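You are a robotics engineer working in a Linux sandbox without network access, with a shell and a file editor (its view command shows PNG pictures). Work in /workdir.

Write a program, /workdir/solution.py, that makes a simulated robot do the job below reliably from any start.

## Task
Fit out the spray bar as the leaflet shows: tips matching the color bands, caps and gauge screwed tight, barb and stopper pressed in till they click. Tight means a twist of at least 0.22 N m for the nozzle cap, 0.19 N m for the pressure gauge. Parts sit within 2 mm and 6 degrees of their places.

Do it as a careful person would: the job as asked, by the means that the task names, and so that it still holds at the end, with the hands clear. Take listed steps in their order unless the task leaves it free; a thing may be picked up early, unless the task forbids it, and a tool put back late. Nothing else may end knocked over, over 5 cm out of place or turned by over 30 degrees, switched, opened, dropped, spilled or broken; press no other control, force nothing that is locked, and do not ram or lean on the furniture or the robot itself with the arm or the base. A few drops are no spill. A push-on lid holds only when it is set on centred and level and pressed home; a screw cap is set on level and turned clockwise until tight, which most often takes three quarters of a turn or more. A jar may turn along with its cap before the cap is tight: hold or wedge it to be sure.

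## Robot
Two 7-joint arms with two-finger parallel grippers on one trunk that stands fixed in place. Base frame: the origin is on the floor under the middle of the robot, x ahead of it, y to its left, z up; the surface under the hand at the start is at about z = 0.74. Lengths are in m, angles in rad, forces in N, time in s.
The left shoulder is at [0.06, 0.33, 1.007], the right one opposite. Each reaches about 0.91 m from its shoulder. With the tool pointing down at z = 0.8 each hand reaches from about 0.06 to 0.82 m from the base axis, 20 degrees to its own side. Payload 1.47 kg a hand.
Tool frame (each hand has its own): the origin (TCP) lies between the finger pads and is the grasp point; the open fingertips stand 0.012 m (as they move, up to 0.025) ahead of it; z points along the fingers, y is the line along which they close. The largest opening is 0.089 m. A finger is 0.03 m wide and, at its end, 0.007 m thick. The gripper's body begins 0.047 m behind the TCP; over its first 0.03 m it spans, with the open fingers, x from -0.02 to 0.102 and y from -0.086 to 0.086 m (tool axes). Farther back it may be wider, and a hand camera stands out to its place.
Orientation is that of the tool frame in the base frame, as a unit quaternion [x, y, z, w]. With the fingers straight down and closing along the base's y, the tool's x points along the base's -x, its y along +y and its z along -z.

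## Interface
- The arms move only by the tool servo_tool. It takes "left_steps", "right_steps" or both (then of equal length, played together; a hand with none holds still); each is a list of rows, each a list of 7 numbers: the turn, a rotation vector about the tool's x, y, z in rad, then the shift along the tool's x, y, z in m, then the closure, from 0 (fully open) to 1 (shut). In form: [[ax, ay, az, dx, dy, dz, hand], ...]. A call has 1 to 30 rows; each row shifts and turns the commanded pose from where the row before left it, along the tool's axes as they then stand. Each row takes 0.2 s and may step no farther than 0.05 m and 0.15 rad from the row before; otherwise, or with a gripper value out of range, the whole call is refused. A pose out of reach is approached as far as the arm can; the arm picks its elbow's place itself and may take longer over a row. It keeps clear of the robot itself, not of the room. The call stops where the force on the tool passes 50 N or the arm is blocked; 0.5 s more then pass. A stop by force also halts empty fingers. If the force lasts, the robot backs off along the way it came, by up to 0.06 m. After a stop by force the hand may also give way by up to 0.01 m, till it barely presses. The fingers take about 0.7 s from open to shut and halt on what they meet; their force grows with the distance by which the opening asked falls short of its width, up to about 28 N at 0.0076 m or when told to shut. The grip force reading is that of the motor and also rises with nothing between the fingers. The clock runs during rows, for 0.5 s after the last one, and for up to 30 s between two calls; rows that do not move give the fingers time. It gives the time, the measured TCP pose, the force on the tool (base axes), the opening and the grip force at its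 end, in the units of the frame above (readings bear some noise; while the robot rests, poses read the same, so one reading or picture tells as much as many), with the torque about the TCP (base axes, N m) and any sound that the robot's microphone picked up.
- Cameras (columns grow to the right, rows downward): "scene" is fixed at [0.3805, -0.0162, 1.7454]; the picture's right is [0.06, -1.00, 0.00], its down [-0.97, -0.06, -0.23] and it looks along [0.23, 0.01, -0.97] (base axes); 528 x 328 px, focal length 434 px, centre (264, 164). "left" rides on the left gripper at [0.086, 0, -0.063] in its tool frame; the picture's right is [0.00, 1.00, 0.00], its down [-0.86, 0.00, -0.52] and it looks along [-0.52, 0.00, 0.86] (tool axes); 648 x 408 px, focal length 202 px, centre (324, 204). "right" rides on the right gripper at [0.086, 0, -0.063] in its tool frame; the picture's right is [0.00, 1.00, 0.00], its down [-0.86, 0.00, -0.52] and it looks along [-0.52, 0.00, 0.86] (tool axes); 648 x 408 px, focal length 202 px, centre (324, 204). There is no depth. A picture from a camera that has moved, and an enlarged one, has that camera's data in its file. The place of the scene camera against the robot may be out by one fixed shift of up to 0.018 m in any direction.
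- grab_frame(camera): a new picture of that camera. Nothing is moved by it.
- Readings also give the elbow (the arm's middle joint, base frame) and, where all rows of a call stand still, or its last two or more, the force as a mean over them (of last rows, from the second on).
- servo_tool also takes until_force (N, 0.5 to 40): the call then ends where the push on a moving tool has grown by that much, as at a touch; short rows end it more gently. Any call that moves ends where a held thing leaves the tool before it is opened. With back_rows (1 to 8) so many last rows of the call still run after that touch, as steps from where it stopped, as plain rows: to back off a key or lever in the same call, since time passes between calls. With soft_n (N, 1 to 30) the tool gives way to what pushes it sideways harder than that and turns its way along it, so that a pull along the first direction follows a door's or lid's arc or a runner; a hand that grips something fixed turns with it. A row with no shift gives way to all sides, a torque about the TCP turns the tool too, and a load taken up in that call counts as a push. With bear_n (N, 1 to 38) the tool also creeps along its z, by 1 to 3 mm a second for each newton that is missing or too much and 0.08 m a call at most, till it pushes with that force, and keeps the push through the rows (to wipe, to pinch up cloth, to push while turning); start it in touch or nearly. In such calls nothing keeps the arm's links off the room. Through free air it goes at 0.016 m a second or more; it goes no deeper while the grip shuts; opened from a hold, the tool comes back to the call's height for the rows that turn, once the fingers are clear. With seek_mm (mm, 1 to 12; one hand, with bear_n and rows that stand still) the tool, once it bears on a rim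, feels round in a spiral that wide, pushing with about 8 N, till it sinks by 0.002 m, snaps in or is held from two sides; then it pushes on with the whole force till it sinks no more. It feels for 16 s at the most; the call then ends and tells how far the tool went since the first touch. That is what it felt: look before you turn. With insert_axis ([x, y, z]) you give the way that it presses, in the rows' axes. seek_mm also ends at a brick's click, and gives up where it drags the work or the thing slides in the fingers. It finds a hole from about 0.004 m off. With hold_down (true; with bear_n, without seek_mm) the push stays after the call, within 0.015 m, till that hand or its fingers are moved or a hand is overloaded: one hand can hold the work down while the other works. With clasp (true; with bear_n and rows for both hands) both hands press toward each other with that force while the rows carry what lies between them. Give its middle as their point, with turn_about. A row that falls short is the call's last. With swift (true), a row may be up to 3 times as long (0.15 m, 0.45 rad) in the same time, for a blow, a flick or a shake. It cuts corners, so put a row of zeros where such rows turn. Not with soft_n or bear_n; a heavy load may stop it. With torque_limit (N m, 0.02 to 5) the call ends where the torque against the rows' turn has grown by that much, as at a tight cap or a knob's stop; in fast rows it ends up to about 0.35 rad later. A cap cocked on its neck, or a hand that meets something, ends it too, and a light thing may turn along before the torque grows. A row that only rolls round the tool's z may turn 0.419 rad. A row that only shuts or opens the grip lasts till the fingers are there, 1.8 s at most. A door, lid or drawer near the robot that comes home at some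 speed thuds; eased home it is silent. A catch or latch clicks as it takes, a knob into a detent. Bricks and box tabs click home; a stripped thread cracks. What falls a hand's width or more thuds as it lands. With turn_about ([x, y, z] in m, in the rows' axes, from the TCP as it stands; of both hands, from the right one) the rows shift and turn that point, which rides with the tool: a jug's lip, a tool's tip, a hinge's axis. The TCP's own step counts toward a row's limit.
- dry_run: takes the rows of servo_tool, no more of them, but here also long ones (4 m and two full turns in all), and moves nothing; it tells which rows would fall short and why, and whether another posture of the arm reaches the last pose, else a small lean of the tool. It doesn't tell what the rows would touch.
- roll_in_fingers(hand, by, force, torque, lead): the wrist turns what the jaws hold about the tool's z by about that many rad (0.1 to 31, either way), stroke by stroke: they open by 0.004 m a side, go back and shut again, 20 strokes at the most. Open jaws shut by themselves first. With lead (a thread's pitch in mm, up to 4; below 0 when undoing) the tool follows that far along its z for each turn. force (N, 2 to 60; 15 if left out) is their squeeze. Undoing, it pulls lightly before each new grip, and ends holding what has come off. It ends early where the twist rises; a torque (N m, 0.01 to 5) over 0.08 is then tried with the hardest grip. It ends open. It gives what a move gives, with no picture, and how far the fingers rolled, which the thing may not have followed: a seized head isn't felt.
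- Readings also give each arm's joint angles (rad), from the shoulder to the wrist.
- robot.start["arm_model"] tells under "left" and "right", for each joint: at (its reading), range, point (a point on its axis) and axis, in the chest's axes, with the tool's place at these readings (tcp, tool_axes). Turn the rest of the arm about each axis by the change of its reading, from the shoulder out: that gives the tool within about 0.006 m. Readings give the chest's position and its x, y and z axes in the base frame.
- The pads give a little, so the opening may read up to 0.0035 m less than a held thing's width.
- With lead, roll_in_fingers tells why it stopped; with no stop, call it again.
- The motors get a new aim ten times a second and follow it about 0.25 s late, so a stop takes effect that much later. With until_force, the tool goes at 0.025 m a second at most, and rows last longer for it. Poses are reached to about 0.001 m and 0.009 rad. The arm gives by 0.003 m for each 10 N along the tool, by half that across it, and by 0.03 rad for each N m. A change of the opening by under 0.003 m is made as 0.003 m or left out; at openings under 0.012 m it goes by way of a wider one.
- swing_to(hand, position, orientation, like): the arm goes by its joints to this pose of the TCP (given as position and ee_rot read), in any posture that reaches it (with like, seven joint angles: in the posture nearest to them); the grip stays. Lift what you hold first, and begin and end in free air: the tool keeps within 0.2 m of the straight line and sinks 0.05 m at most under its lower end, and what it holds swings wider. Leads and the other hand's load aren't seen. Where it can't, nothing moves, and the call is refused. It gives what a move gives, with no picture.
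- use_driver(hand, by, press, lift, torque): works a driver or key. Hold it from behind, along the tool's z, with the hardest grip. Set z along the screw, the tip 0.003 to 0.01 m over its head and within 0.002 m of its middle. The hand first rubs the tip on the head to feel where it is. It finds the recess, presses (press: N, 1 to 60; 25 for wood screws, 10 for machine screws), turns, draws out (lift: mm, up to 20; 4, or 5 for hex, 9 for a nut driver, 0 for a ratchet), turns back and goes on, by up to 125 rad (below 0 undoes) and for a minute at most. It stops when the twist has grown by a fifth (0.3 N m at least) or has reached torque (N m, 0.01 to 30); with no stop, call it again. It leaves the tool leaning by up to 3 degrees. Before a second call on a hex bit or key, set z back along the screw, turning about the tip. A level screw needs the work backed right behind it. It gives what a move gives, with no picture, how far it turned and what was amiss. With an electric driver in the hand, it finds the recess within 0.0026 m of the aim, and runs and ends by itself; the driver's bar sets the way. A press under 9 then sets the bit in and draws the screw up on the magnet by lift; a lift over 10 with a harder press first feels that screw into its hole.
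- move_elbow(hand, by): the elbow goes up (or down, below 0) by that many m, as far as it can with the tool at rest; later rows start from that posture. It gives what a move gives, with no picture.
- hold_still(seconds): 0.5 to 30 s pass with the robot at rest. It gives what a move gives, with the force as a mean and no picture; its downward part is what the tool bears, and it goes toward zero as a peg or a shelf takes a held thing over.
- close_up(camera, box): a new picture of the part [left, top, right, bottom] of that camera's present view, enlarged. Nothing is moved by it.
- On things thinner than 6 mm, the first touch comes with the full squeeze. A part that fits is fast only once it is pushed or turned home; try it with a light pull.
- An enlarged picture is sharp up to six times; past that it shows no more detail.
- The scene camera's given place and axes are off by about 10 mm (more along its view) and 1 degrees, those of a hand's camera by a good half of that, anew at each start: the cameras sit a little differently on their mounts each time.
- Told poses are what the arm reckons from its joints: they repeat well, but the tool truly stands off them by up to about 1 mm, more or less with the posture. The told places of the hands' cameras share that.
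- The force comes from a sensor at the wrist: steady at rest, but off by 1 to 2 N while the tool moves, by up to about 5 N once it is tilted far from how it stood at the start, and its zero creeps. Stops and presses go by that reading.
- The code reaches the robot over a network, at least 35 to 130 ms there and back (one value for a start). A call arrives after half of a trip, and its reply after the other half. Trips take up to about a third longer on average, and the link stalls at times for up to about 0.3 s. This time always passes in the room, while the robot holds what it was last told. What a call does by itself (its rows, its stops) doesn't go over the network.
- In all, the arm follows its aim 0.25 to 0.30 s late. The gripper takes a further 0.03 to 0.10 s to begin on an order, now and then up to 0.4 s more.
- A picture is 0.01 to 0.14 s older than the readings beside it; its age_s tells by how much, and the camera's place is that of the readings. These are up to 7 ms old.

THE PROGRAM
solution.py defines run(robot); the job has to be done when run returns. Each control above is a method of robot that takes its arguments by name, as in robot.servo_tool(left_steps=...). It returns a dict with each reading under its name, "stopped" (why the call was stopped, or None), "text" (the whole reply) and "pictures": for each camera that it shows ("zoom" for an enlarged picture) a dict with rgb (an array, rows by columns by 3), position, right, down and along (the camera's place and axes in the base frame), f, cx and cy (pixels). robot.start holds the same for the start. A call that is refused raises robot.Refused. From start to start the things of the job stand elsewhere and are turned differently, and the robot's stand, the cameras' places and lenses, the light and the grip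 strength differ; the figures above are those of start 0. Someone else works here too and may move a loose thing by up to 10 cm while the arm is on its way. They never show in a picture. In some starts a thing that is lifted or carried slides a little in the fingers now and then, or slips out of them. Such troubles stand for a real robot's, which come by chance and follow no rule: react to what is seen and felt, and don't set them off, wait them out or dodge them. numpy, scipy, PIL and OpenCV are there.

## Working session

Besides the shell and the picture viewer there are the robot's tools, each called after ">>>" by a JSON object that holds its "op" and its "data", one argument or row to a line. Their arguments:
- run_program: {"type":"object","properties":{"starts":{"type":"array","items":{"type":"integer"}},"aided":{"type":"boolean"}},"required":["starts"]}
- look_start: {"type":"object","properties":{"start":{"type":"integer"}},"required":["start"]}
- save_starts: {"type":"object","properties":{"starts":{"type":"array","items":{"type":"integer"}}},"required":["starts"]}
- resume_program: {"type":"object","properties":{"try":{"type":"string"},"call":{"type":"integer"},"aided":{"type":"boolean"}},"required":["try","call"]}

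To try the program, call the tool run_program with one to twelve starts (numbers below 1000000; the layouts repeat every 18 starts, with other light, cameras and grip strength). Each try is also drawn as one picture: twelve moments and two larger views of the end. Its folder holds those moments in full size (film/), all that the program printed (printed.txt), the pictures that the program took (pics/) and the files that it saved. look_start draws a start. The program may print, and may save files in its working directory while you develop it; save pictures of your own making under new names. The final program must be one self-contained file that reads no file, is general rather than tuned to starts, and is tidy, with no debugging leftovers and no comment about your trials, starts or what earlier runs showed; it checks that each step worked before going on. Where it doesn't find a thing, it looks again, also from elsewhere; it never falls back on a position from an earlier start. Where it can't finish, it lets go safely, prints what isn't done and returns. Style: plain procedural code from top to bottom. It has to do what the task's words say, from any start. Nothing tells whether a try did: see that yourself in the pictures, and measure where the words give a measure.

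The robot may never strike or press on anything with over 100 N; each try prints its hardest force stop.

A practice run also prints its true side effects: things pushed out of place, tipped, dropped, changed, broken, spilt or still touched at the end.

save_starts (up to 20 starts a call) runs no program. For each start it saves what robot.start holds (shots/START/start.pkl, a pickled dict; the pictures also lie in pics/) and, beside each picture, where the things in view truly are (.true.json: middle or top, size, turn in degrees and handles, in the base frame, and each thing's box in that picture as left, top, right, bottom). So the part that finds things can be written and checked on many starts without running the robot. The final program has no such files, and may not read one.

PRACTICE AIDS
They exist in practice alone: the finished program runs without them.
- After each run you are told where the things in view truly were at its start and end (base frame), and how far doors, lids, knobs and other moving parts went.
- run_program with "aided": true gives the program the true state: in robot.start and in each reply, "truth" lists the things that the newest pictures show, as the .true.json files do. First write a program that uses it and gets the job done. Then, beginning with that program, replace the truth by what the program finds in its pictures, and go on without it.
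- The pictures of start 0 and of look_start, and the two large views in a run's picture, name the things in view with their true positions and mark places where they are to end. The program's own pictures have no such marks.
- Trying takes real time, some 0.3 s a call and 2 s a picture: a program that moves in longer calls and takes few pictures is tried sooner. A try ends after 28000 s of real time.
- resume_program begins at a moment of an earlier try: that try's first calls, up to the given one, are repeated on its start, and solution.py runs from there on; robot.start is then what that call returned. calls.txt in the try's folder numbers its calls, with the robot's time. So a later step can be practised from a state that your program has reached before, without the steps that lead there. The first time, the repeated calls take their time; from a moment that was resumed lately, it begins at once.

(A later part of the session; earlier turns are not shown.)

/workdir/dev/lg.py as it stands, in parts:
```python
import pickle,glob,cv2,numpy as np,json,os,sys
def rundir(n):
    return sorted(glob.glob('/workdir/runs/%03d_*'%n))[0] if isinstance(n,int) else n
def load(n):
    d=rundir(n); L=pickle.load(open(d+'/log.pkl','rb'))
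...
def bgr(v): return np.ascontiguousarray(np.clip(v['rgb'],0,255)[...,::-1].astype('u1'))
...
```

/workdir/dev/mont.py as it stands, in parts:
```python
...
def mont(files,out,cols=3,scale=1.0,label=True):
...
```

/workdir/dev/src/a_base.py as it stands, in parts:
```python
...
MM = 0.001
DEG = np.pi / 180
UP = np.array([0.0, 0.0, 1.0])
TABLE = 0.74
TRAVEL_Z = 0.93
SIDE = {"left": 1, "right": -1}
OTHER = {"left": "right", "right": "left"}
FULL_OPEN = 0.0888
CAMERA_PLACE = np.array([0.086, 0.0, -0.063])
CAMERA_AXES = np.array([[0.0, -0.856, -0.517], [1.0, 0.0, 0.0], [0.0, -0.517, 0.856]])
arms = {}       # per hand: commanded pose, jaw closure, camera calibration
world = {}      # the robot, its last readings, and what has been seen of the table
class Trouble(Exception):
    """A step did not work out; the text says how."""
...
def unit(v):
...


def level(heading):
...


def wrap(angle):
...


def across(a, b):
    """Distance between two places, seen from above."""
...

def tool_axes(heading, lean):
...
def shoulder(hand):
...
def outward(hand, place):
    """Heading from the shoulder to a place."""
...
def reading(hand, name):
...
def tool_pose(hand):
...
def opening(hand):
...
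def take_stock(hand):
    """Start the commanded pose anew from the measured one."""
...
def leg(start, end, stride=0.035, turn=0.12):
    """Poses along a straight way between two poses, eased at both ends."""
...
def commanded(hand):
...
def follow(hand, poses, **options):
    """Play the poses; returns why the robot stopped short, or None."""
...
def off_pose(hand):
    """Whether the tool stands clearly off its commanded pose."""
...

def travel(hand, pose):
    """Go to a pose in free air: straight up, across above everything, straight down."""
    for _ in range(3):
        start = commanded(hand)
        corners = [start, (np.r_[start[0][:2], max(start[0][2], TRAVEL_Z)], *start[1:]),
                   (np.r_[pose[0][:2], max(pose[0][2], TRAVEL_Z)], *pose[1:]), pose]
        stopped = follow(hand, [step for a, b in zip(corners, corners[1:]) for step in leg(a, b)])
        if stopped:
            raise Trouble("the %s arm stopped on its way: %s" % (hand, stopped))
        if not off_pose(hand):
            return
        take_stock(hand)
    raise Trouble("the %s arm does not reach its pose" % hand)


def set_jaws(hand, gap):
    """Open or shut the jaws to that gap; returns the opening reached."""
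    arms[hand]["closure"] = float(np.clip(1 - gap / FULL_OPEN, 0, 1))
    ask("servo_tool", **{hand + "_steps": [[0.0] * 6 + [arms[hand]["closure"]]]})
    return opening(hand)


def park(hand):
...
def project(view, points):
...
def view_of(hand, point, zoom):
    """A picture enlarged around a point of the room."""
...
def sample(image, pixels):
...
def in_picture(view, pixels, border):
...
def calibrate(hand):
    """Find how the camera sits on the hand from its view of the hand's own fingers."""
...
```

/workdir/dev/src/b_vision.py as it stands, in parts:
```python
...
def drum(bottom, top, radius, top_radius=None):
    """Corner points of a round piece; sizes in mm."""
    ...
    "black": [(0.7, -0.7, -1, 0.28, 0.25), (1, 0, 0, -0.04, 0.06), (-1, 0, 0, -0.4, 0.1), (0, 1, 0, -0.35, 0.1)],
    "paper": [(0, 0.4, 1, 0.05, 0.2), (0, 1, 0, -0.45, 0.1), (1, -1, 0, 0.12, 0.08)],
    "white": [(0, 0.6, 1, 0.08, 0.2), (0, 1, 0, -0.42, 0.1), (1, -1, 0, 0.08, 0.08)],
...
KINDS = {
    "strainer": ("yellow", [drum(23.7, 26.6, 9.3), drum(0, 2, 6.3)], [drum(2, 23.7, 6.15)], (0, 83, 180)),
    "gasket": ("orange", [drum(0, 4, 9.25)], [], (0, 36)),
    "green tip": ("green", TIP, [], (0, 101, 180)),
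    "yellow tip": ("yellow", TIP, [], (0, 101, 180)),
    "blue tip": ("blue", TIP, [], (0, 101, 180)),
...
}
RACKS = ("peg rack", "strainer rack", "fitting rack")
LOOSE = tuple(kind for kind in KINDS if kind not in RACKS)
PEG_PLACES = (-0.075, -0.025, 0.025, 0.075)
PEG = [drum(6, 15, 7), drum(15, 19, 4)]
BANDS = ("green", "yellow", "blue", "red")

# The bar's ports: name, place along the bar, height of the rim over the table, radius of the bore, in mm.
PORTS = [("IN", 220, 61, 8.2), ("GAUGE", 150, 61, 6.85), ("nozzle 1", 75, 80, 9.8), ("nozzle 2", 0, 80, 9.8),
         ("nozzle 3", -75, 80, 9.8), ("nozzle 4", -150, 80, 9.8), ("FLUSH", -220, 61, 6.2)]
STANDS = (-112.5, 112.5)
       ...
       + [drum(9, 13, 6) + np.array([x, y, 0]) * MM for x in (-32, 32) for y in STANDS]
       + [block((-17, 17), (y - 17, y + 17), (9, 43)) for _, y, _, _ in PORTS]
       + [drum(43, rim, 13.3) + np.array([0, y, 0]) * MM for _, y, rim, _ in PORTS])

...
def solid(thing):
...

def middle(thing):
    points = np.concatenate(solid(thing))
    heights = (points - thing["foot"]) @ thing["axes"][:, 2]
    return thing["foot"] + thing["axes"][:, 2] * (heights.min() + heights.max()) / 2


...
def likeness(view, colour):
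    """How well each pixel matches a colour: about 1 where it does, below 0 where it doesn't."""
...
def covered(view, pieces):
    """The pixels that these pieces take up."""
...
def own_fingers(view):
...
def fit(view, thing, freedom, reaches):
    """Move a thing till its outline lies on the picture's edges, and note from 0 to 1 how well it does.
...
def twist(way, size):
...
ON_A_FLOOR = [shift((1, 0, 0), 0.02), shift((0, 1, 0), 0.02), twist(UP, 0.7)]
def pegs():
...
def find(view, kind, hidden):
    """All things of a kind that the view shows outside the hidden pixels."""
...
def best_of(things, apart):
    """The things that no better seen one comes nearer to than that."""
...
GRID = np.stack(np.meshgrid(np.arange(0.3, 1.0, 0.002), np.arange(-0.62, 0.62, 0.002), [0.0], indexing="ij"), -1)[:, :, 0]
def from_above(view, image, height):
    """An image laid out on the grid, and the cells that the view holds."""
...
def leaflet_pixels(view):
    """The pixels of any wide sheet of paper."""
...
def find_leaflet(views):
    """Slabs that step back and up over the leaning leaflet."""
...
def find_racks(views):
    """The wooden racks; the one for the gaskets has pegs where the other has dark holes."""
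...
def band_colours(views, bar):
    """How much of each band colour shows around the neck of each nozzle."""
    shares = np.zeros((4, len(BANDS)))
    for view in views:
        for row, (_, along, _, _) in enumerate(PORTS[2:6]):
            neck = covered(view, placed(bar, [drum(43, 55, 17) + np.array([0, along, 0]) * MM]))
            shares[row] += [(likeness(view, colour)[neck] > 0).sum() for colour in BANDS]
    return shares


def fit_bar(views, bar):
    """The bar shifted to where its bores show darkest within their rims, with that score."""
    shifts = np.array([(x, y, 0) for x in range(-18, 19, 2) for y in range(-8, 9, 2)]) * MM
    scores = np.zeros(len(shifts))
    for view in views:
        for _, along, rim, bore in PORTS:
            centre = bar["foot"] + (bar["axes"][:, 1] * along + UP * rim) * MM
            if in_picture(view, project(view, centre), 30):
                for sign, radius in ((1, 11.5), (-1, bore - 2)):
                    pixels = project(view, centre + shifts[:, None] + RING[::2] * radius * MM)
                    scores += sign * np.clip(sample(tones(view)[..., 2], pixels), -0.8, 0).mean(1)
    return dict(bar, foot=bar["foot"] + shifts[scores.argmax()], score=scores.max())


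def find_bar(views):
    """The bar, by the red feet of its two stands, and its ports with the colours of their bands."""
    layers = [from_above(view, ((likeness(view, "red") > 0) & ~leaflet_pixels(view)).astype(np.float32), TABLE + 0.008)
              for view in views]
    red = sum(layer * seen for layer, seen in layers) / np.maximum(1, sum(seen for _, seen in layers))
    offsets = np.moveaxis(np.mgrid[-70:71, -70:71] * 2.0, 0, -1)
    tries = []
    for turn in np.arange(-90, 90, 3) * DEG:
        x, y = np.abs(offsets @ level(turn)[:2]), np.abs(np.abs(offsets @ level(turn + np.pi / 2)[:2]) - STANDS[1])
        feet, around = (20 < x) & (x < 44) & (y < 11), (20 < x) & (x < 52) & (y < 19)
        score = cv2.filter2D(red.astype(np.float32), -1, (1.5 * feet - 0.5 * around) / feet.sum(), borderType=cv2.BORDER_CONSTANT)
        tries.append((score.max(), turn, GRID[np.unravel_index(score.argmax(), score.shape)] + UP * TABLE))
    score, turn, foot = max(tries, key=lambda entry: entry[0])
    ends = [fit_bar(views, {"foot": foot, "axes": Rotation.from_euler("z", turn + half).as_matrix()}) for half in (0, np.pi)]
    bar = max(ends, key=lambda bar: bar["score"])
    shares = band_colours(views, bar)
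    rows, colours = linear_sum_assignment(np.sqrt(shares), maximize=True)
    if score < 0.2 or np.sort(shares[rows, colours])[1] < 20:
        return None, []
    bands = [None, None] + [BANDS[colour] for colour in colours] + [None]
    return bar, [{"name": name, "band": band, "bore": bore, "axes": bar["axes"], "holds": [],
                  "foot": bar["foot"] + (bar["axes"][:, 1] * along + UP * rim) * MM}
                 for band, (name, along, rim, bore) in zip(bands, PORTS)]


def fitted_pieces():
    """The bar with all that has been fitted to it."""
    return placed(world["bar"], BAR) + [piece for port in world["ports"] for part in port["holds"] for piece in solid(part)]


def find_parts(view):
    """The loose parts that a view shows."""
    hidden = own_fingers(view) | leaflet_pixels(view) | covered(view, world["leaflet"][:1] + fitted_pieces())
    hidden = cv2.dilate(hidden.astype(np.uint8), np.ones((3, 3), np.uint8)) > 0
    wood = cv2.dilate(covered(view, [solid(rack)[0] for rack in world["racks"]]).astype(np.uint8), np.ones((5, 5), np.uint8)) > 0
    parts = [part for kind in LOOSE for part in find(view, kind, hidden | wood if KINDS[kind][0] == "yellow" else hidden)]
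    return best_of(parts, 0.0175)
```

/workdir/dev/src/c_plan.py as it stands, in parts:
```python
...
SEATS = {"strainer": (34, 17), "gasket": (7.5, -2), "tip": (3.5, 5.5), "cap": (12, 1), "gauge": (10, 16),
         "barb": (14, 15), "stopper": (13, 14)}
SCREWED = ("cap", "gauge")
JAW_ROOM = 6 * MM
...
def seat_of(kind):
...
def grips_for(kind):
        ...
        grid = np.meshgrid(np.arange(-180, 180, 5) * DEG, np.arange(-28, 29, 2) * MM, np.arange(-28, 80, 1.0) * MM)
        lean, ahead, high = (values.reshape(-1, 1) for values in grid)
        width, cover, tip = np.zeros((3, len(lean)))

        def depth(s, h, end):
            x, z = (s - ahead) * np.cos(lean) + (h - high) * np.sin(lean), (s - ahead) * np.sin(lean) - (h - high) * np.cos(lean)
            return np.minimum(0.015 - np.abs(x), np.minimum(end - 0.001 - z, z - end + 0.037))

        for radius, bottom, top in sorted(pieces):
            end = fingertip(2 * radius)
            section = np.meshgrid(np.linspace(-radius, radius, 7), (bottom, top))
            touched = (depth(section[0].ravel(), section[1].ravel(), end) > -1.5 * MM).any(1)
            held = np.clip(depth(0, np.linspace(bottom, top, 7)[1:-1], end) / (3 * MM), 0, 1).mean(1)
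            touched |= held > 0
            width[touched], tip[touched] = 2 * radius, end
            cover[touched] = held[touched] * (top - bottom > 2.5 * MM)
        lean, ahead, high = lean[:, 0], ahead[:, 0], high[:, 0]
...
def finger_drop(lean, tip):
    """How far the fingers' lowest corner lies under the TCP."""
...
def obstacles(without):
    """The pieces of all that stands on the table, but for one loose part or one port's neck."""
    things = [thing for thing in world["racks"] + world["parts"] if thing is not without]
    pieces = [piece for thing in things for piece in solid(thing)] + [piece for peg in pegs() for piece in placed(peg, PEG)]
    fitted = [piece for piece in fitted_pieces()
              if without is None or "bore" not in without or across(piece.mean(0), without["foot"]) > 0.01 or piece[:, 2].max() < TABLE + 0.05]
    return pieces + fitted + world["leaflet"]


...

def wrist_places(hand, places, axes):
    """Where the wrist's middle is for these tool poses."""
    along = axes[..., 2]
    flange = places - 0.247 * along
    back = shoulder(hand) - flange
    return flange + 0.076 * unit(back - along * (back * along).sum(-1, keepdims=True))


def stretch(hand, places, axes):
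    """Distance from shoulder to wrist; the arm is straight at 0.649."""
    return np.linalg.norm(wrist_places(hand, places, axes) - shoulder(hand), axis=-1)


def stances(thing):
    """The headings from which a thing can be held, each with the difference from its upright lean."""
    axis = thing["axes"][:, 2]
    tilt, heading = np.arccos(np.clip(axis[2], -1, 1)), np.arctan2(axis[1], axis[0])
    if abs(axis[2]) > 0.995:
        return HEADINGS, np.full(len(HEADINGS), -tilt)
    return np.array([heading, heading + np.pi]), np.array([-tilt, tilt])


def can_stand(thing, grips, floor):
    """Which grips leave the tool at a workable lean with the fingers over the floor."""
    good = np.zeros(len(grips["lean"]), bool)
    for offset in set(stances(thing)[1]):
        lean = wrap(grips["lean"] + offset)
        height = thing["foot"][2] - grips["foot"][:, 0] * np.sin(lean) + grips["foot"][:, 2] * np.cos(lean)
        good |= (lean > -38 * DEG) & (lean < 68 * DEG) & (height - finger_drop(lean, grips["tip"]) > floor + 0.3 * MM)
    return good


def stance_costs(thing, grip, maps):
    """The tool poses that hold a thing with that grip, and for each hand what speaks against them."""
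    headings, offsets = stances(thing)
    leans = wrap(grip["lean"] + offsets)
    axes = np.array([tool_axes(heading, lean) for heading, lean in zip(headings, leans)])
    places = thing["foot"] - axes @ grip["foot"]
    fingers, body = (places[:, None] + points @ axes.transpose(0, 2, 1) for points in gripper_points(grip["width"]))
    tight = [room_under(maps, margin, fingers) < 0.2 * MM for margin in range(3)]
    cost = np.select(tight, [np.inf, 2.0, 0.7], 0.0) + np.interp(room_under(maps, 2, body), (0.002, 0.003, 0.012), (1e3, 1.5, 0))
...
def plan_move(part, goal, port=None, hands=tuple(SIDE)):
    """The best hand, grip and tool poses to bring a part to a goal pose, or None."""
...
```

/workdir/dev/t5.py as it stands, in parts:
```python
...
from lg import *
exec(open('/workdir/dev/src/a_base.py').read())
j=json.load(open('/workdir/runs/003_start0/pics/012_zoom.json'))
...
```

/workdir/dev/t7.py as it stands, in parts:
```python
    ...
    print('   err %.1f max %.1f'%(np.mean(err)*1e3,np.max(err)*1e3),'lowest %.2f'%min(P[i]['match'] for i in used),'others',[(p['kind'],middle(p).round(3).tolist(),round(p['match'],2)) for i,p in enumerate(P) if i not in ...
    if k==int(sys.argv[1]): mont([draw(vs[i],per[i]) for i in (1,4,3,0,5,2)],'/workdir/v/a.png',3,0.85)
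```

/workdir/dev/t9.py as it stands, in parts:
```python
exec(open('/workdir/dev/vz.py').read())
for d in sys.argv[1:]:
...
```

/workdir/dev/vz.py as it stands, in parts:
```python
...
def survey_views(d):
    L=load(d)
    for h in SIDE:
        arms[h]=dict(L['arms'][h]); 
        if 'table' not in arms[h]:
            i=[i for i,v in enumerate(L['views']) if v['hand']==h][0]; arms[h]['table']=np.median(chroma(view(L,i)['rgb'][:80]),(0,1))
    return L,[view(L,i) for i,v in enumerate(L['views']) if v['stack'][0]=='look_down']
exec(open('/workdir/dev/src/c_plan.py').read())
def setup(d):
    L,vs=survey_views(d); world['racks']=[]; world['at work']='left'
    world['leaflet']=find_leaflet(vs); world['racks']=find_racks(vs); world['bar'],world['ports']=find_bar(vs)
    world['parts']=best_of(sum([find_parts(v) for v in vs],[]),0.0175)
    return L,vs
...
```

```bash
cd /workdir && python3 - <<'EOF'
s=open('dev/src/b_vision.py').read()
s=s.replace('''}
RACKS = ("peg rack", "strainer rack", "fitting rack")
LOOSE = tuple(kind for kind in KINDS if kind not in RACKS)
''','''    "nozzle": ("dark", [drum(-1, -1, 9.8)], [], ()),
    "inlet": ("dark", [drum(-1.2, -1.2, 8.2)], [], ()),
    "gauge port": ("dark", [drum(-1.2, -1.2, 6.85)], [], ()),
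    "flush port": ("dark", [drum(-1.2, -1.2, 6.2)], [], ()),
}
LOOSE, RACKS = tuple(KINDS)[:10], tuple(KINDS)[10:13]
''')
s=s.replace('''    "paper": [''','''    "dark": [(0, 0, -1, 0.0, 0.5)],
    "paper": [''')
s=s.replace('''# The bar's ports: name, place along the bar, height of the rim over the table, radius of the bore, in mm.
PORTS = [("IN", 220, 61, 8.2), ("GAUGE", 150, 61, 6.85), ("nozzle 1", 75, 80, 9.8), ("nozzle 2", 0, 80, 9.8),
         ("nozzle 3", -75, 80, 9.8), ("nozzle 4", -150, 80, 9.8), ("FLUSH", -220, 61, 6.2)]''','''# The bar's ports: kind, place along the bar and height of the rim over the table, in mm.
PORTS = [("inlet", 220, 61), ("gauge port", 150, 61), ("nozzle", 75, 80), ("nozzle", 0, 80), ("nozzle", -75, 80),
         ("nozzle", -150, 80), ("flush port", -220, 61)]''')
s=s.replace("for _, y, _, _ in PORTS","for _, y, _ in PORTS").replace("for _, y, rim, _ in PORTS","for _, y, rim in PORTS").replace("(_, along, _, _) in","(_, along, _) in")
s=s.replace("for _, along, rim, bore in PORTS:","for kind, along, rim in PORTS:").replace("(-1, bore - 2)","(-1, radius_of(kind) / MM - 2)")
s=s.replace('''{"name": name, "band": band, "bore": bore, "axes"''','''{"kind": kind, "band": band, "axes"''').replace("(name, along, rim, bore) in zip","(kind, along, rim) in zip")
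s=s.replace('''def middle(thing):''','''def radius_of(kind):
    return max(piece[:, 0].max() for piece in KINDS[kind][1] + KINDS[kind][2])


def middle(thing):''')
# split the bar search: rough place, then ports
a=s.index("def find_bar"); b=s.index("def fitted_pieces")
s=s[:a]+'''def find_stands(views):
    """The bar's middle and turn, by the red feet of its two stands; None if they don't show."""
    layers = [from_above(view, ((likeness(view, "red") > 0) & ~leaflet_pixels(view)).astype(np.float32), TABLE + 0.008)
              for view in views]
    red = sum(layer * seen for layer, seen in layers) / np.maximum(1, sum(seen for _, seen in layers))
    offsets = np.moveaxis(np.mgrid[-70:71, -70:71] * 2.0, 0, -1)
    tries = []
    for turn in np.arange(-90, 90, 3) * DEG:
        x, y = np.abs(offsets @ level(turn)[:2]), np.abs(np.abs(offsets @ level(turn + np.pi / 2)[:2]) - STANDS[1])
        feet, around = (20 < x) & (x < 44) & (y < 11), (20 < x) & (x < 52) & (y < 19)
        score = cv2.filter2D(red.astype(np.float32), -1, (1.5 * feet - 0.5 * around) / feet.sum(), borderType=cv2.BORDER_CONSTANT)
        tries.append((score.max(), turn, GRID[np.unravel_index(score.argmax(), score.shape)] + UP * TABLE))
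    score, turn, foot = max(tries, key=lambda entry: entry[0])
    return (foot, turn) if score > 0.2 else None


def find_ports(views, foot, turn):
    """The bar the right way round, and its ports with the colours of their bands; None if these don't show."""
    ends = [fit_bar(views, {"foot": foot, "axes": Rotation.from_euler("z", turn + half).as_matrix()}) for half in (0, np.pi)]
    for bar in sorted(ends, key=lambda bar: -bar["score"]):
        shares = band_colours(views, bar)
        rows, colours = linear_sum_assignment(np.sqrt(shares), maximize=True)
        if shares[rows, colours].min() > 25:
            bands = [None, None] + [BANDS[colour] for colour in colours] + [None]
            return bar, [{"kind": kind, "band": band, "axes": bar["axes"], "holds": [],
                          "foot": bar["foot"] + (bar["axes"][:, 1] * along + UP * rim) * MM}
                         for band, (kind, along, rim) in zip(bands, PORTS)]
    return None


'''+s[b:]
a=s.index("def find_parts")
s=s[:a]+'''def out_of_sight(view):
    """The pixels in which no loose part can show."""
    if "hidden" not in view:
        hidden = own_fingers(view) | leaflet_pixels(view) | covered(view, world["leaflet"][:1] + fitted_pieces())
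        view["hidden"] = cv2.dilate(hidden.astype(np.uint8), np.ones((3, 3), np.uint8)) > 0
    return view["hidden"]


def find_parts(view):
    """The loose parts that a view shows."""
    hidden = out_of_sight(view)
    wood = cv2.dilate(covered(view, [solid(rack)[0] for rack in world["racks"]]).astype(np.uint8), np.ones((5, 5), np.uint8)) > 0
    parts = [part for kind in LOOSE for part in find(view, kind, hidden | wood if KINDS[kind][0] == "yellow" else hidden)]
    return best_of(parts, 0.0175)


def in_plain_sight(view, part):
    pixels = project(view, np.concatenate(solid(part)))
    return in_picture(view, pixels, 8).all() and sample(out_of_sight(view), pixels).mean() < 0.25
'''
open('dev/src/b_vision.py','w').write(s)
s=open('dev/src/c_plan.py').read()
s=s.replace("for radius, bottom, top in sorted(pieces):","for radius, bottom, top in sorted(pieces, key=lambda piece: (piece[0], piece[2] - piece[1])):")
s=s.replace('"bore" not in without','"holds" not in without')
s=s.replace('"barb": (14, 15), "stopper": (13, 14)}','"barb": (14, 15), "stopper": (13, 7)}')
open('dev/src/c_plan.py','w').write(s)
s=open('dev/src/a_base.py').read()
s=s.replace("TRAVEL_Z = 0.93","TRAVEL_Z = 0.91")
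a=s.index("def travel("); b=s.index("def set_jaws")
s=s[:a]+'''def wrist_places(hand, places, axes):
    """Where the wrist's middle is for these tool poses."""
    along = axes[..., 2]
    flange = places - 0.247 * along
    back = shoulder(hand) - flange
    return flange + 0.076 * unit(back - along * (back * along).sum(-1, keepdims=True))


def stretch(hand, places, axes):
    """Distance from shoulder to wrist; the arm is straight at 0.649."""
    return np.linalg.norm(wrist_places(hand, places, axes) - shoulder(hand), axis=-1)


def within_reach(hand, pose):
    """The pose, drawn toward the shoulder as far as need be."""
    place, heading, lean = pose
    while stretch(hand, place, tool_axes(heading, lean)) > 0.638:
        place = place - 0.003 * level(outward(hand, place))
    return place, heading, lean


def unwound(hand, pose):
    """The same pose with its heading counted so that the wrist is twisted least."""
    straight = outward(hand, pose[0])
    return pose[0], straight + wrap(pose[1] - straight), pose[2]


def raised(pose, by):
    return pose[0] + UP * by, pose[1], pose[2]


def travel(hand, pose):
    """Go straight up and then across, above everything, to a pose or to the place over it."""
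    end = unwound(hand, raised(pose, max(0, TRAVEL_Z - pose[0][2])))
    for _ in range(3):
        start = commanded(hand)
        top = raised(start, max(0, TRAVEL_Z - start[0][2]))
        crossing = [within_reach(hand, step) for step in leg(top, end, 0.03, 0.1)[:-1]] + [end]
        way = leg(start, top, 0.025) + [step for a, b in zip([top] + crossing, crossing)
                                        for step in (leg(a, b) if np.linalg.norm(a[0] - b[0]) > 0.045 else [b])]
        stopped = follow(hand, way)
        if stopped:
            raise Trouble("the %s arm stopped on its way: %s" % (hand, stopped))
        if not off_pose(hand):
            return
        take_stock(hand)
    raise Trouble("the %s arm does not reach its pose" % hand)


def creep(hand, place, force=5.0, slow=4 * MM):
    """Move straight to a place, the last bit slowly, and stop at a touch; returns whether one came."""
    start, heading, lean = commanded(hand)
    length = np.linalg.norm(place - start) + 1e-9
    fast = max(0, length - slow)
    marks = np.r_[np.linspace(0, fast, int(np.ceil(fast / (5 * MM))) + 1)[1:],
                  np.linspace(fast, length, int(np.ceil((length - fast) / MM)) + 1)[1:]]
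    return follow(hand, [(start + (place - start) * mark / length, heading, lean) for mark in marks], until_force=force) is not None


'''+s[b:]
open('dev/src/a_base.py','w').write(s)
s=open('dev/src/c_plan.py').read()
a=s.index("def wrist_places"); b=s.index("def stances")
s=s[:a]+s[b:]
open('dev/src/c_plan.py','w').write(s)
s=open('dev/vz.py').read().replace("world['bar'],world['ports']=find_bar(vs)","world['bar'],world['ports']=find_ports(vs,*find_stands(vs))").replace("v['stack'][0]=='look_down'","v['stack'][0]=='look_down' or 'survey' in v['stack'][:4] and 'calibrate' not in v['stack']"); open('dev/vz.py','w').write(s)
s=open('dev/t7.py').read().replace("find_bar(vs)","find_ports(vs,*find_stands(vs))"); open('dev/t7.py','w').write(s)
EOF
cat > dev/src/d_look.py <<'EOF'


# ---------------------------------------------------------------- looking around

def put_to_work(hand):
    """One hand works at a time; the other waits at its side of the table."""
    if world["at work"] != hand:
        park(OTHER[hand])
        world["at work"] = hand
    for lean in (31 * DEG, 40 * DEG, 22 * DEG):
        if "table" in arms[hand] and arms[hand]["calibrated"]:
            return
        travel(hand, (np.array([0.5 + lean / 10, 0.42 * SIDE[hand], 1.02]), 0.0, lean))
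        arms[hand]["calibrated"] = calibrate(hand)


def look_down(hand, spot, height, heading, zoom, shift=(0, 0)):
    """A picture of a spot of the table from that high over it, or over a place beside it."""
    put_to_work(hand)
    eye = np.r_[spot[:2] + shift, TABLE + height]
    for lean in (14 * DEG, 22 * DEG, 30 * DEG):
        axes = tool_axes(heading, lean)
        pose = (eye - axes @ CAMERA_PLACE, heading, lean)
        if stretch(hand, pose[0], axes) < 0.63:
            break
    travel(hand, within_reach(hand, pose))
    return view_of(hand, np.r_[spot[:2], TABLE], zoom)


def survey(shift):
    """Pictures of the whole table."""
    spots = {"left": [(0.46, 0.3), (0.74, 0.3)], "right": [(0.46, -0.3), (0.74, -0.3), (0.74, 0.0), (0.46, 0.0)]}
    return [look_down(hand, np.array(spot), 0.38, 0.0, 1.7, shift)
            for hand in (world["at work"], OTHER[world["at work"]]) for spot in spots[hand]]


def take_in_the_table():
    """Find the leaflet, the racks, the bar and the loose parts."""
    for shift in ((0, 0), (-0.06, 0.07), (-0.03, -0.08)):
        views = survey(shift)
        stands = find_stands(views)
        if stands:
            front = look_down(world["at work"], stands[0], 0.3, 0.0, 1.7, (-0.2, shift[1]))
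            found = find_ports(views + [front], *stands)
            world.update(leaflet=find_leaflet(views), racks=[])
            world["racks"] = find_racks(views)
            if found:
                world["bar"], world["ports"] = found
                world["parts"] = best_of([part for view in views for part in find_parts(view)], 0.0175)
                if pegs():
                    return
    if "bar" not in world:
        raise Trouble("the bar and its colour bands were not found")


def look_closely(hand, spot, shift=(0, 0)):
    """Bring what is known of the parts around a spot up to date; returns those now seen."""
    view = look_down(hand, spot, 0.25, outward(hand, spot), 2.3, shift)
    seen = [dict(part, close=True) for part in find_parts(view)]
    world["parts"] = seen + [part for part in world["parts"] if not in_plain_sight(view, part)
                             and all(across(middle(part), middle(new)) > 0.0175 for new in seen)]
    return seen
EOF
cat > dev/src/e_job.py <<'EOF'


# ---------------------------------------------------------------- taking and placing

def in_the_hand(hand, held):
    """The held part's pose in the room."""
    place, axes = tool_pose(hand)
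    return {"kind": held["kind"], "foot": place + axes @ held["foot"], "axes": axes @ held["axes"]}


def against_the_hand(hand, part):
    """A part's pose in the tool frame."""
    place, axes = tool_pose(hand)
    return {"kind": part["kind"], "foot": (part["foot"] - place) @ axes, "axes": axes.T @ part["axes"]}


def settle(hand, place, within=0.35 * MM, tries=8):
    """Nudge the tool till it reads that near a place; the joints move in steps, so each nudge turns it a little."""
    _, heading, lean = commanded(hand)
    for attempt in range(tries):
        miss = place - tool_pose(hand)[0]
        if np.hypot(*miss[:2]) < within * (1 + attempt / tries) and abs(miss[2]) < 2 * within:
            return
        nudge = 0.25 * DEG * np.array([np.cos(2.4 * attempt), np.sin(2.4 * attempt)])
        follow(hand, [(place + 0.5 * miss * (attempt % 2), heading + nudge[0], lean + nudge[1])])


def pick_up(part, plan):
    """Grip a part as planned and lift it; returns its pose in the tool frame."""
    hand, grip = plan["hand"], plan["grip"]
    put_to_work(hand)
    arms[hand]["closure"] = 1 - (grip["width"] + JAW_ROOM) / FULL_OPEN
    place, _, lean = plan["pick"]
    travel(hand, plan["pick"])
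    if creep(hand, np.r_[place[:2], max(TABLE + 0.052 + finger_drop(lean, grip["tip"]), place[2] + 0.02)], slow=0):
        raise Trouble("the hand met something over the " + part["kind"])
    seen = fit(view_of(hand, middle(part), 5), part, ON_A_FLOOR, (4, 2, 1, 0.6))
    note("hover", part["kind"], (middle(seen) - middle(part)) / MM, seen["match"])
    if seen["match"] < 0.3 or across(middle(seen), middle(part)) > 5 * MM:
        raise Trouble("the %s is not where it was seen" % part["kind"])
    place = place + middle(seen) - middle(part)
    touched = creep(hand, np.r_[place[:2], commanded(hand)[0][2] - 0.005], slow=0) or creep(hand, place)
    note("down", touched, (tool_pose(hand)[0] - place) / MM, reading(hand, "wrist_force"))
    if touched and tool_pose(hand)[0][2] > place[2] + 2 * MM:
        raise Trouble("the fingers met something beside the " + part["kind"])
    settle(hand, place, 0.6 * MM, 4)
    width = set_jaws(hand, 0 if part["kind"] != "gasket" else grip["width"] - 3.5 * MM)
    note("shut", width / MM, reading(hand, "grasp_force"), reading(hand, "wrist_force"))
    held = against_the_hand(hand, seen)
    world["parts"] = [other for other in world["parts"] if other is not part]
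    if not grip["width"] - 4 * MM < width < grip["width"] + 2.5 * MM:
        raise Trouble("the jaws did not shut on the " + part["kind"])
    axis = unit(held["axes"][:, 2] * (1, 0, 1))
    held.update(foot=held["foot"] * (1, 0, 1), axes=np.column_stack([np.cross((0, 1, 0), axis), (0, 1, 0), axis]))
    start = commanded(hand)
    follow(hand, leg(start, raised(start, 0.02), 0.005))
    return held


def see_held(hand, held):
    """The held part's pose in the tool frame as the camera shows it now."""
    part, axes = in_the_hand(hand, held), tool_pose(hand)[1]
    view = view_of(hand, middle(part), 3 if radius_of(part["kind"]) > 0.02 else 4 if radius_of(part["kind"]) > 0.01 else 5.5)
    freedom = [shift(axes[:, 0], 0.002), shift(axes[:, 1], 0.001), shift(axes[:, 2], 0.002), twist(axes[:, 1], 3 * DEG)]
    seen = fit(view, part, freedom, (3, 1.5, 0.8, 0.4))
    note("held", part["kind"], (seen["foot"] - part["foot"]) @ tool_axes(commanded(hand)[1], 0) / MM, np.degrees(np.arcsin(seen["axes"][:, 2] @ level(commanded(hand)[1]))), seen["match"], opening(hand) / MM)
    return dict(against_the_hand(hand, seen), match=seen["match"])


def see_port(hand, port):
    view = view_of(hand, port["foot"], 6)
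    seen = fit(view, port, ON_A_FLOOR[:2], (3, 1.5, 0.8, 0.4))
    free = fit(view, seen, ON_A_FLOOR[:2] + [shift(UP, 0.02)], (0.8, 0.4, 0.4))
    note("port", port["kind"], (seen["foot"] - port["foot"]) / MM, seen["match"], (free["foot"] - seen["foot"]) / MM)
    return seen


def upright_over(hand, held, foot, heading):
    """The tool pose that holds the part upright with its foot at that place."""
    lean = np.arctan2(held["axes"][0, 2], -held["axes"][2, 2])
    return foot - tool_axes(heading, lean) @ held["foot"], heading, lean


def present(hand, held, port, heading):
    """Hold the part next to its port, and measure both from the one pose."""
    foot = port["foot"] + UP * 0.012 - level(heading) * (radius_of(held["kind"]) + 0.017)
    pose = upright_over(hand, held, foot, heading)
    travel(hand, pose)
    if creep(hand, pose[0], slow=0):
        raise Trouble("the hand met something near the port")
    return see_held(hand, held), see_port(hand, port)
EOF
cat > dev/x1.py <<'EOF'


def note(*a):
    print('%5.0f'%world['readings']['clock'],len(_LOG),*[np.round(x,2).tolist() if isinstance(x,(float,np.ndarray,np.floating)) else x for x in a])
def begin(robot):
    world.update({"robot": robot, "readings": robot.start, "at work": None})
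    for hand in SIDE:
        arms[hand] = {"heading": -np.pi*SIDE[hand], "closure": 0.0, "eye": CAMERA_PLACE, "eye_axes": CAMERA_AXES}
        take_stock(hand)
    put_to_work("left")
    take_in_the_table()
def fetch(kind,port):
    goal=dict(kind=kind,foot=port['foot'],axes=np.eye(3))
    part=min([p for p in world['parts'] if p['kind']==kind],key=lambda p:across(p['foot'],port['foot'])+0.1*(p['foot'][2]<0.754 and kind=='gasket'))
    plan=plan_move(part,goal,port)
    part=min([p for p in look_closely(plan['hand'],middle(part)) if p['kind']==kind],key=lambda p:across(p['foot'],part['foot']))
    plan=plan_move(part,goal,port); g=plan['grip']
    note('PLAN',kind,part['foot']*1000,plan['hand'],plan['cost'],np.degrees([plan['pick'][1],plan['pick'][2],plan['put'][1],plan['put'][2]]),g['lowest']*1e3,g['ahead']*1e3)
    return plan,pick_up(part,plan)
def run(robot):
    begin(robot)
    port=world['ports'][2]
    for kind in ('strainer','gasket',port['band']+' tip','cap'):
        plan,held=fetch(kind,port); hand=plan['hand']
        heading=plan['stroke'][0] if kind=='cap' else plan['put'][1]
        held,seen=present(hand,held,port,heading)
        if kind=='strainer': port['foot']=seen['foot']
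        over=upright_over(hand,held,port['foot']+UP*(0.022 if kind=='cap' else 0.012),commanded(hand)[1])
        follow(hand,leg(commanded(hand),(np.r_[commanded(hand)[0][:2],over[0][2]],*over[1:]),0.01)+leg((np.r_[commanded(hand)[0][:2],over[0][2]],*over[1:]),over,0.01))
        near=upright_over(hand,held,port['foot']+UP*0.003,over[1])[0]
        t=creep(hand,near); settle(hand,near)
        note('near',t,(in_the_hand(hand,held)['foot']-port['foot'])/MM)
        depth={'strainer':plan['grip']['lowest']-0.001,'gasket':plan['grip']['lowest']-0.0005,'cap':0.016}.get(kind,0.006)
        end=upright_over(hand,held,port['foot']-UP*depth,over[1])[0]
        t=creep(hand,end,4,0.02)
        if kind=='gasket': settle(hand,end)
        note('in',t,(in_the_hand(hand,held)['foot']-port['foot'])/MM,reading(hand,'wrist_force'),world['readings']['text'][:200] if t else '')
        view_of(hand,port['foot'],4)
        if kind=='cap': break
        set_jaws(hand,plan['grip']['width']+JAW_ROOM)
        s=commanded(hand); up=(s[0]+UP*0.03,s[1],s[2]); follow(hand,leg(s,up,0.008)+leg(up,(up[0]-level(s[1])*0.04,s[1],s[2]),0.02))
        view_of(hand,port['foot'],6)
        port['holds'].append(dict(kind=kind,foot=port['foot']-UP*seat_of(kind)[0],axes=np.eye(3)))
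    _NOTES.append({k:v for k,v in world.items() if k not in('robot','readings','grips','skins')}); _NOTES.append((plan,held))
EOF
cat > dev/mk.sh <<'EOF'
#!/bin/bash
cd /workdir; cat dev/src/a_base.py dev/src/b_vision.py dev/src/c_plan.py dev/src/d_look.py dev/src/e_job.py "$@" dev/src/z_log.py > solution.py && python3 -c "import ast;ast.parse(open('/workdir/solution.py').read())"
EOF
chmod +x dev/mk.sh; dev/mk.sh dev/x1.py; python3 dev/t9.py runs/010_start12 runs/010_start3 | grep -E "tip|stopper"
```

```text
  green tip  [0.61 0.07] ->0.09 l c1.5 lean 30/30/30 head -30/-20 ahead 0 low 6.0 w 13 cov 0.68 str 120 0.4s
  yellow tip [0.77 0.29] ->0.02 l c1.7 lean 35/35/35 head 10/-20 ahead -2 low 6.0 w 13 cov 0.68 str 120 0.3s
  blue tip   [ 0.45 -0.19] ->-0.06 l c2.3 lean 45/45/45 head -50/-30 ahead -6 low 5.7 w 13 cov 0.69 str 120 0.4s
  red tip    [ 0.62 -0.07] ->-0.13 r c2.0 lean 30/30/30 head 30/10 ahead 0 low 6.0 w 13 cov 0.68 str 120 0.3s
  stopper    [0.72 0.08] ->-0.20 NONE 0.2s
  green tip  [ 0.63 -0.42] ->-0.11 r c1.9 lean 30/30/30 head -10/20 ahead 0 low 6.0 w 13 cov 0.68 str 120 0.1s
  yellow tip [ 0.37 -0.05] ->-0.18 l c2.0 lean 40/40/40 head -50/-40 ahead -4 low 6.2 w 13 cov 0.65 str 120 0.1s
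  blue tip   [ 0.66 -0.12] ->-0.26 r c4.4 lean 0/0/0 head 0/10 ahead -12 low 6.5 w 13 cov 0.71 str 120 0.5s
  red tip    [ 0.45 -0.18] ->-0.33 r c2.3 lean 30/30/30 head 70/0 ahead 0 low 6.0 w 13 cov 0.68 str 120 0.1s
  stopper    [ 0.52 -0.24] ->-0.40 r c4.0 lean -25/65/65 head -25/-10 ahead -18 low 7.6 w 24 cov 0.78 str 120 0.0s
```

>>> {"op": "run_program", "data": {
  "starts": [0]
}}

```text
start 0: the program ran to its end; ended at 227 s after 142 calls; force stops 0; side effects: bar cap is still touched; picture: runs/011_start0/film.png
truly, at the start (base frame, m): tip strainer middle [0.646, 0.282, 0.753], turned 162.0 degrees; tip gasket middle [0.59, 0.32, 0.757], turned -90.0 degrees; green spray tip middle [0.619, 0.116, 0.75], turned -31.0 degrees; tip strainer middle [0.475, 0.124, 0.753], turned 178.0 degrees; tip gasket middle [0.59, 0.27, 0.757], turned -90.0 degrees; yellow spray tip middle [0.655, -0.155, 0.75], turned -9.0 degrees; tip strainer middle [0.589, -0.012, 0.753], turned 110.0 degrees; tip gasket middle [0.59, 0.22, 0.757], turned -90.0 degrees; blue spray tip middle [0.609, -0.277, 0.75], turned -86.0 degrees; tip strainer middle [0.393, 0.159, 0.753], turned 21.0 degrees; tip gasket middle [0.59, 0.17, 0.757], turned -90.0 degrees; red spray tip middle [0.551, 0.058, 0.75], turned 166.0 degrees; nozzle cap middle [0.575, -0.066, 0.749], turned -137.0 degrees; nozzle cap middle [0.66, 0.033, 0.749], turned -124.0 degrees; nozzle cap middle [0.74, -0.181, 0.749], turned -105.0 degrees; nozzle cap middle [0.414, -0.31, 0.749], turned 156.0 degrees
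truly, at the end (base frame, m): tip strainer middle [0.646, 0.282, 0.753], turned 162.0 degrees; tip gasket middle [0.59, 0.32, 0.757], turned -90.0 degrees; green spray tip middle [0.701, 0.09, 0.829], turned -43.0 degrees; tip strainer middle [0.475, 0.124, 0.753], turned 178.0 degrees; tip gasket middle [0.59, 0.27, 0.757], turned -90.0 degrees; yellow spray tip middle [0.655, -0.155, 0.75], turned -9.0 degrees; tip strainer middle [0.7, 0.09, 0.8], turned 152.0 degrees; tip gasket middle [0.59, 0.22, 0.757], turned -90.0 degrees; blue spray tip middle [0.609, -0.277, 0.75], turned -86.0 degrees; tip strainer middle [0.393, 0.159, 0.753], turned 21.0 degrees; tip gasket middle [0.7, 0.09, 0.817], turned -120.0 degrees; red spray tip middle [0.551, 0.058, 0.75], turned 166.0 degrees; nozzle cap middle [0.575, -0.066, 0.749], turned -137.0 degrees; nozzle cap middle [0.699, 0.09, 0.834], turned -85.0 degrees; nozzle cap middle [0.74, -0.181, 0.749], turned -105.0 degrees; nozzle cap middle [0.414, -0.31, 0.749], turned 156.0 degrees
   54 32 PLAN strainer [587.27, -13.49, 740.0] right 0.31 [30.0, 30.0, 30.0, 30.0] 19.95 0.0
   60 35 hover strainer [0.15, 2.39, 0.0] 0.9
   64 37 down False [-0.82, -0.5, -1.1] [-0.2, -0.1, 0.5]
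   67 40 shut 18.5 28.3 [-0.2, -0.4, 0.6]
   74 44 held strainer [-0.7, -0.21, 1.03] 2.44 0.61 18.5
   74 45 port nozzle [0.05, 1.65, 0.0] 0.81 [-0.1, -0.36, -3.96]
   81 51 near False [0.01, 0.11, 2.79]
   86 52 in True [-0.71, -0.52, -14.3] [-0.3, -0.4, 0.1] clock: 85.5
left_position: [0.4206, 0.5, 0.9998]
left_ee_rot: [0.981, 0.172, 0.086, -0.014]
left_wrist_force: [-0.2, -0.4, 0.1]
left_wrist_torque: [0.06, -0.01, 0.01]
left_gripper_width: 0.0888
left_g
  100 60 PLAN gasket [589.03, 169.92, 755.0] right 5.37 [60.0, 30.0, 30.0, 30.0] -1.05 0.0
  114 64 hover gasket [-0.36, 0.69, 0.0] 0.98
  118 66 down False [-0.97, 0.09, -0.9] [0.3, -0.4, 0.3]
  121 69 shut 18.2 8.2 [0.0, -0.2, 0.4]
  128 73 held gasket [-0.26, -0.01, 1.61] -0.6 0.98 18.2
  128 74 port nozzle [0.58, -0.03, 0.0] 0.55 [-0.13, -0.45, -3.53]
  134 78 near False [-0.07, -0.01, 2.6]
  139 83 in False [-0.18, -0.29, 1.1] [0.1, -0.5, 0.3] 
  145 89 PLAN green tip [616.69, 114.57, 740.0] right 1.44 [40.0, 30.0, 30.0, 30.0] 6.0 0.0
  152 92 hover green tip [0.53, 2.38, 0.0] 0.92
  156 94 down False [-1.42, 0.04, -1.5] [-0.2, 0.3, 0.6]
  159 97 shut 12.9 27.9 [-0.1, -0.3, 0.3]
  166 101 held green tip [-0.02, -0.06, 0.75] 1.81 0.91 12.9
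  166 102 port nozzle [0.19, 0.35, 0.0] 0.9 [-0.06, -0.49, -3.88]
  172 106 near False [-0.3, -0.18, 2.77]
  174 107 in True [-0.53, 0.17, 0.17] [0.5, 0.1, 0.7] clock: 173.5
left_position: [0.4198, 0.4999, 1.0]
left_ee_rot: [0.981, 0.173, 0.085, -0.012]
left_wrist_force: [-0.4, 0.0, 0.4]
left_wrist_torque: [0.01, -0.04, -0.01]
left_gripper_width: 0.0888
left_
  188 114 PLAN cap [659.62, 33.41, 740.0] left 3.02 [0.0, 10.0, -20.0, 10.0] 1.6 -6.0
  195 117 hover cap [-0.43, 0.36, -0.0] 0.73
  200 119 down False [0.01, -1.67, 4.4] [-0.4, -0.2, 0.2]
  204 124 shut 34.0 27.2 [-0.3, -0.1, 0.8]
  213 129 held cap [-0.07, -0.07, 0.5] -0.81 0.76 34.0
  213 130 port nozzle [1.3, 0.02, 0.0] 0.56 [0.39, 0.23, 4.55]
  225 140 near False [0.91, -0.06, 4.74]
  226 141 in True [0.79, -0.09, 4.75] [0.6, 0.8, 1.4] clock: 226.4
left_position: [0.6944, 0.0869, 0.8558]
left_ee_rot: [0.937, 0.34, 0.082, -0.028]
left_wrist_force: [0.6, 0.8, 1.4]
left_wrist_torque: [-0.07, -0.08, -0.03]
left_gripper_width: 0.034
left
```

```bash
cd /workdir && cat > dev/calls.py <<'EOF'
exec(open('/workdir/dev/vz.py').read())
L=load(sys.argv[1] if '/' in sys.argv[1] else int(sys.argv[1])); a,b=int(sys.argv[2]),int(sys.argv[3])
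import re
for i in range(a-1,min(b,len(L['log']))):
    c,arg,r=L['log'][i]
    if c=='close_up': print(i+1,'pic',r.get('_n'),arg['camera']); continue
    h='left' if 'left_steps' in arg or arg.get('hand')=='left' else 'right' if 'right_steps' in arg or arg.get('hand')=='right' else (sys.argv[4] if len(sys.argv)>4 else 'left')
    if h+'_position' not in r: print(i+1,c,r.get('text','')[:300]); continue
    rows=np.array(arg.get(h+'_steps',[[0]*7])); R=Rotation.from_quat(r[h+'_ee_rot']).as_matrix()
    extra=[l for l in r['text'].split('\n') if not re.match(r'(left_|right_|clock|chest)',l)]
    print(i+1,'%.1f'%r['clock'],h[0],len(rows),(R@rows[:,3:6].sum(0)*1e3).round(1),{k:v for k,v in arg.items() if 'steps' not in k},(np.array(r[h+'_position'])*1e3).round(1),'h%.1f l%.1f'%(np.degrees(np.arctan2(R[0,1],-R[1,1])),np.degrees(np.arctan2(R[2,0],-R[2,2]))),'F',r[h+'_wrist_force'],'Tz',r[h+'_wrist_torque'][2],'w%.1f'%(r[h+'_gripper_width']*1e3),r[h+'_grasp_force'],' '.join(extra)[:230])
EOF
python3 dev/calls.py 11 33 40; python3 dev/calls.py 11 50 55;python3 dev/calls.py 11 105 108; python3 dev/calls.py 11 114 124;  python3 dev/calls.py 11 140 141
cat > dev/pics.py <<'EOF'
exec(open('/workdir/dev/vz.py').read())
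L=load(sys.argv[1] if '/' in sys.argv[1] else int(sys.argv[1])); cols,sc=int(sys.argv[2]),float(sys.argv[3]); ims=[]
for i,v in enumerate(L['views']):
    if any((str(v['call'])==s) or (s in v['stack'][:2]) or ('-' in s and int(s.split('-')[0])<=v['call']<=int(s.split('-')[1])) for s in sys.argv[4:]):
        im=bgr(view(L,i)); cv2.putText(im,'%d %s'%(v['call'],v['stack'][1]),(4,22),0,0.7,(0,255,255),2); ims.append(im)
mont(ims,'/workdir/v/a.png',cols,sc)
EOF
python3 dev/pics.py 11 4 0.6 see_held see_port 53-56 84-87 108-111 142
```

```text
33 56.3 r 5 [57.2 35.5 12.1] {} [587.5 -13.5 909. ] h30.1 l30.0 F [-0.5, -0.3, -0.1] Tz 0.0 w24.4 0.0 right joints allow a turn about the tool's z of: [3.84, -3.84]
34 60.5 r 18 [  0.1  -0.2 -88.9] {'until_force': 5.0} [586.7 -14.2 819.7] h30.1 l30.0 F [-0.1, -0.1, 0.3] Tz 0.01 w24.4 0.0 right joints allow a turn about the tool's z of: [4.014, -4.014]
35 pic 14 right
36 61.7 r 2 [ 0.1  2.4 -5. ] {'until_force': 5.0} [586.9 -11.8 814.9] h30.1 l30.0 F [-0.2, -0.3, 0.4] Tz 0.03 w24.4 0.0 right joints allow a turn about the tool's z of: [4.014, -4.014]
37 64.2 r 9 [  0.   -0.1 -27.1] {'until_force': 5.0} [586.6 -11.6 787.9] h30.1 l30.0 F [-0.2, -0.1, 0.5] Tz 0.01 w24.4 0.0 right joints allow a turn about the tool's z of: [4.014, -4.014]
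38 65.0 r 1 [0. 0. 0.] {} [586.5 -11.6 788. ] h30.1 l30.0 F [-0.4, -0.1, 0.3] Tz 0.01 w24.4 0.1 right joints allow a turn about the tool's z of: [4.014, -4.014]
39 65.8 r 1 [0.5 0.2 0.5] {} [587.7 -11.6 787.9] h30.1 l30.0 F [-0.2, -0.1, 0.1] Tz 0.01 w24.4 0.1 right joints allow a turn about the tool's z of: [4.014, -4.014]
40 66.9 r 1 [0. 0. 0.] {} [587.7 -11.5 788. ] h29.6 l29.9 F [-0.2, -0.4, 0.6] Tz 0.03 w18.5 28.3 right joints allow a turn about the tool's z of: [4.014, -4.014]
50 80.1 r 1 [-0.2 -0.4 -0.8] {} [696.4  89.2 870.5] h29.9 l32.0 F [-0.2, -0.3, 0.0] Tz 0.03 w18.5 27.6 right joints allow a turn about the tool's z of: [3.491, -3.665]
51 80.9 r 1 [0.3 0.3 0.8] {} [696.9  90.  871.8] h30.0 l32.4 F [-0.2, -0.2, 0.1] Tz 0.02 w18.5 27.7 right joints allow a turn about the tool's z of: [3.491, -3.665]
52 85.5 r 21 [ -0.2  -0.3 -22.7] {'until_force': 4} [696.   89.3 854.7] h29.9 l32.7 F [-0.3, -0.4, 0.1] Tz 0.03 w18.5 28.5 right joints allow a turn about the tool's z of: [3.491, -3.665] stopped in row 20 (right hand): the force on the tool changed by as much as was asked; the commanded pose now lies on the row's line, as far along as the tool got
53 pic 17 right
54 86.6 r 1 [0. 0. 0.] {} [696.3  89.5 855.1] h29.9 l32.8 F [-0.3, 0.0, 0.2] Tz 0.0 w24.4 0.1 right joints allow a turn about the tool's z of: [3.491, -3.665]
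55 89.0 r 8 [-34.6 -20.1  30. ] {} [661.1  68.4 885.4] h30.1 l32.6 F [-0.1, -0.1, 0.6] Tz 0.01 w24.4 0.1 right joints allow a turn about the tool's z of: [3.665, -3.665]
105 170.8 r 1 [0. 0. 0.] {} [696.5  89.6 856.8] h30.1 l31.5 F [0.0, -0.7, 0.6] Tz 0.05 w12.9 28.0 right joints allow a turn about the tool's z of: [3.491, -3.665]
106 171.7 r 1 [0.2 0.2 0.8] {} [696.7  89.8 858.1] h30.2 l31.6 F [0.1, -0.2, 0.3] Tz 0.03 w12.9 28.1 right joints allow a turn about the tool's z of: [3.491, -3.665]
107 173.5 r 10 [-0.3 -0.2 -9.8] {'until_force': 4} [696.5  90.1 855.5] h29.9 l31.6 F [0.5, 0.1, 0.7] Tz 0.03 w12.9 27.7 right joints allow a turn about the tool's z of: [3.491, -3.665] stopped in row 6 (right hand): the force on the tool changed by as much as was asked; the commanded pose now lies on the row's line, as far along as the tool got
108 pic 29 right
114 pic 31 left
115 190.6 l 7 [ 61.8 -13.3  -2.8] {} [653.3  32.8 912.3] h-0.1 l9.8 F [-0.1, 0.0, -0.1] Tz 0.0 w39.6 0.1 left joints allow a turn about the tool's z of: [3.84, -2.967]
116 195.1 l 19 [ -0.4  -0.7 -91.6] {'until_force': 5.0} [653.6  32.1 822.1] h-0.4 l9.8 F [-0.4, -0.1, 0.1] Tz 0.01 w39.6 0.1 left joints allow a turn about the tool's z of: [4.014, -2.967]
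117 pic 32 left
118 196.3 l 2 [-0.4  0.3 -5. ] {'until_force': 5.0} [653.6  32.4 817.1] h-0.3 l9.8 F [-0.5, -0.2, 0.4] Tz 0.01 w39.6 0.2 left joints allow a turn about the tool's z of: [4.014, -2.967]
119 199.7 l 14 [ -0.2  -0.3 -45.4] {'until_force': 5.0} [653.2  32.1 772.4] h-0.4 l9.8 F [-0.4, -0.2, 0.2] Tz 0.01 w39.6 0.0 left joints allow a turn about the tool's z of: [4.014, -2.967]
120 200.5 l 1 [0. 0. 0.] {} [653.3  32.1 772.4] h0.2 l9.9 F [-0.2, -0.3, 0.3] Tz 0.01 w39.6 0.0 left joints allow a turn about the tool's z of: [4.014, -2.967]
121 201.4 l 1 [-0.   0.8 -2.2] {} [652.9  33.2 769.7] h-0.4 l10.4 F [-0.3, -0.1, 0.1] Tz 0.0 w39.6 0.2 left joints allow a turn about the tool's z of: [4.014, -2.967]
122 202.2 l 1 [ 0.1 -0.8  2.2] {} [653.3  32.2 772.3] h-0.4 l9.9 F [-0.1, 0.3, 0.0] Tz -0.01 w39.6 0.0 left joints allow a turn about the tool's z of: [4.014, -2.967]
123 203.1 l 1 [-0.   0.8 -2.2] {} [653.   33.  770.3] h0.1 l10.4 F [-0.4, 0.0, 0.2] Tz 0.01 w39.6 0.1 left joints allow a turn about the tool's z of: [4.014, -2.967]
124 204.1 l 1 [0. 0. 0.] {} [653.1  33.1 770.5] h0.1 l10.4 F [-0.3, -0.1, 0.8] Tz 0.01 w34.0 27.2 left joints allow a turn about the tool's z of: [4.014, -2.967]
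140 224.7 l 1 [-0.4  0.2 -0.8] {} [694.6  86.9 855.8] h39.9 l9.9 F [1.3, -0.8, 2.7] Tz -0.02 w34.0 28.1 left joints allow a turn about the tool's z of: [4.538, -2.269]
141 226.4 l 19 [  0.6  -0.1 -18.2] {'until_force': 4} [694.4  86.9 855.8] h39.9 l9.9 F [0.6, 0.8, 1.4] Tz -0.03 w34.0 27.9 left joints allow a turn about the tool's z of: [4.538, -2.269] stopped in row 6 (left hand): the force on the tool changed by as much as was asked; the commanded pose now lies on the row's line, as far along as the tool got
```

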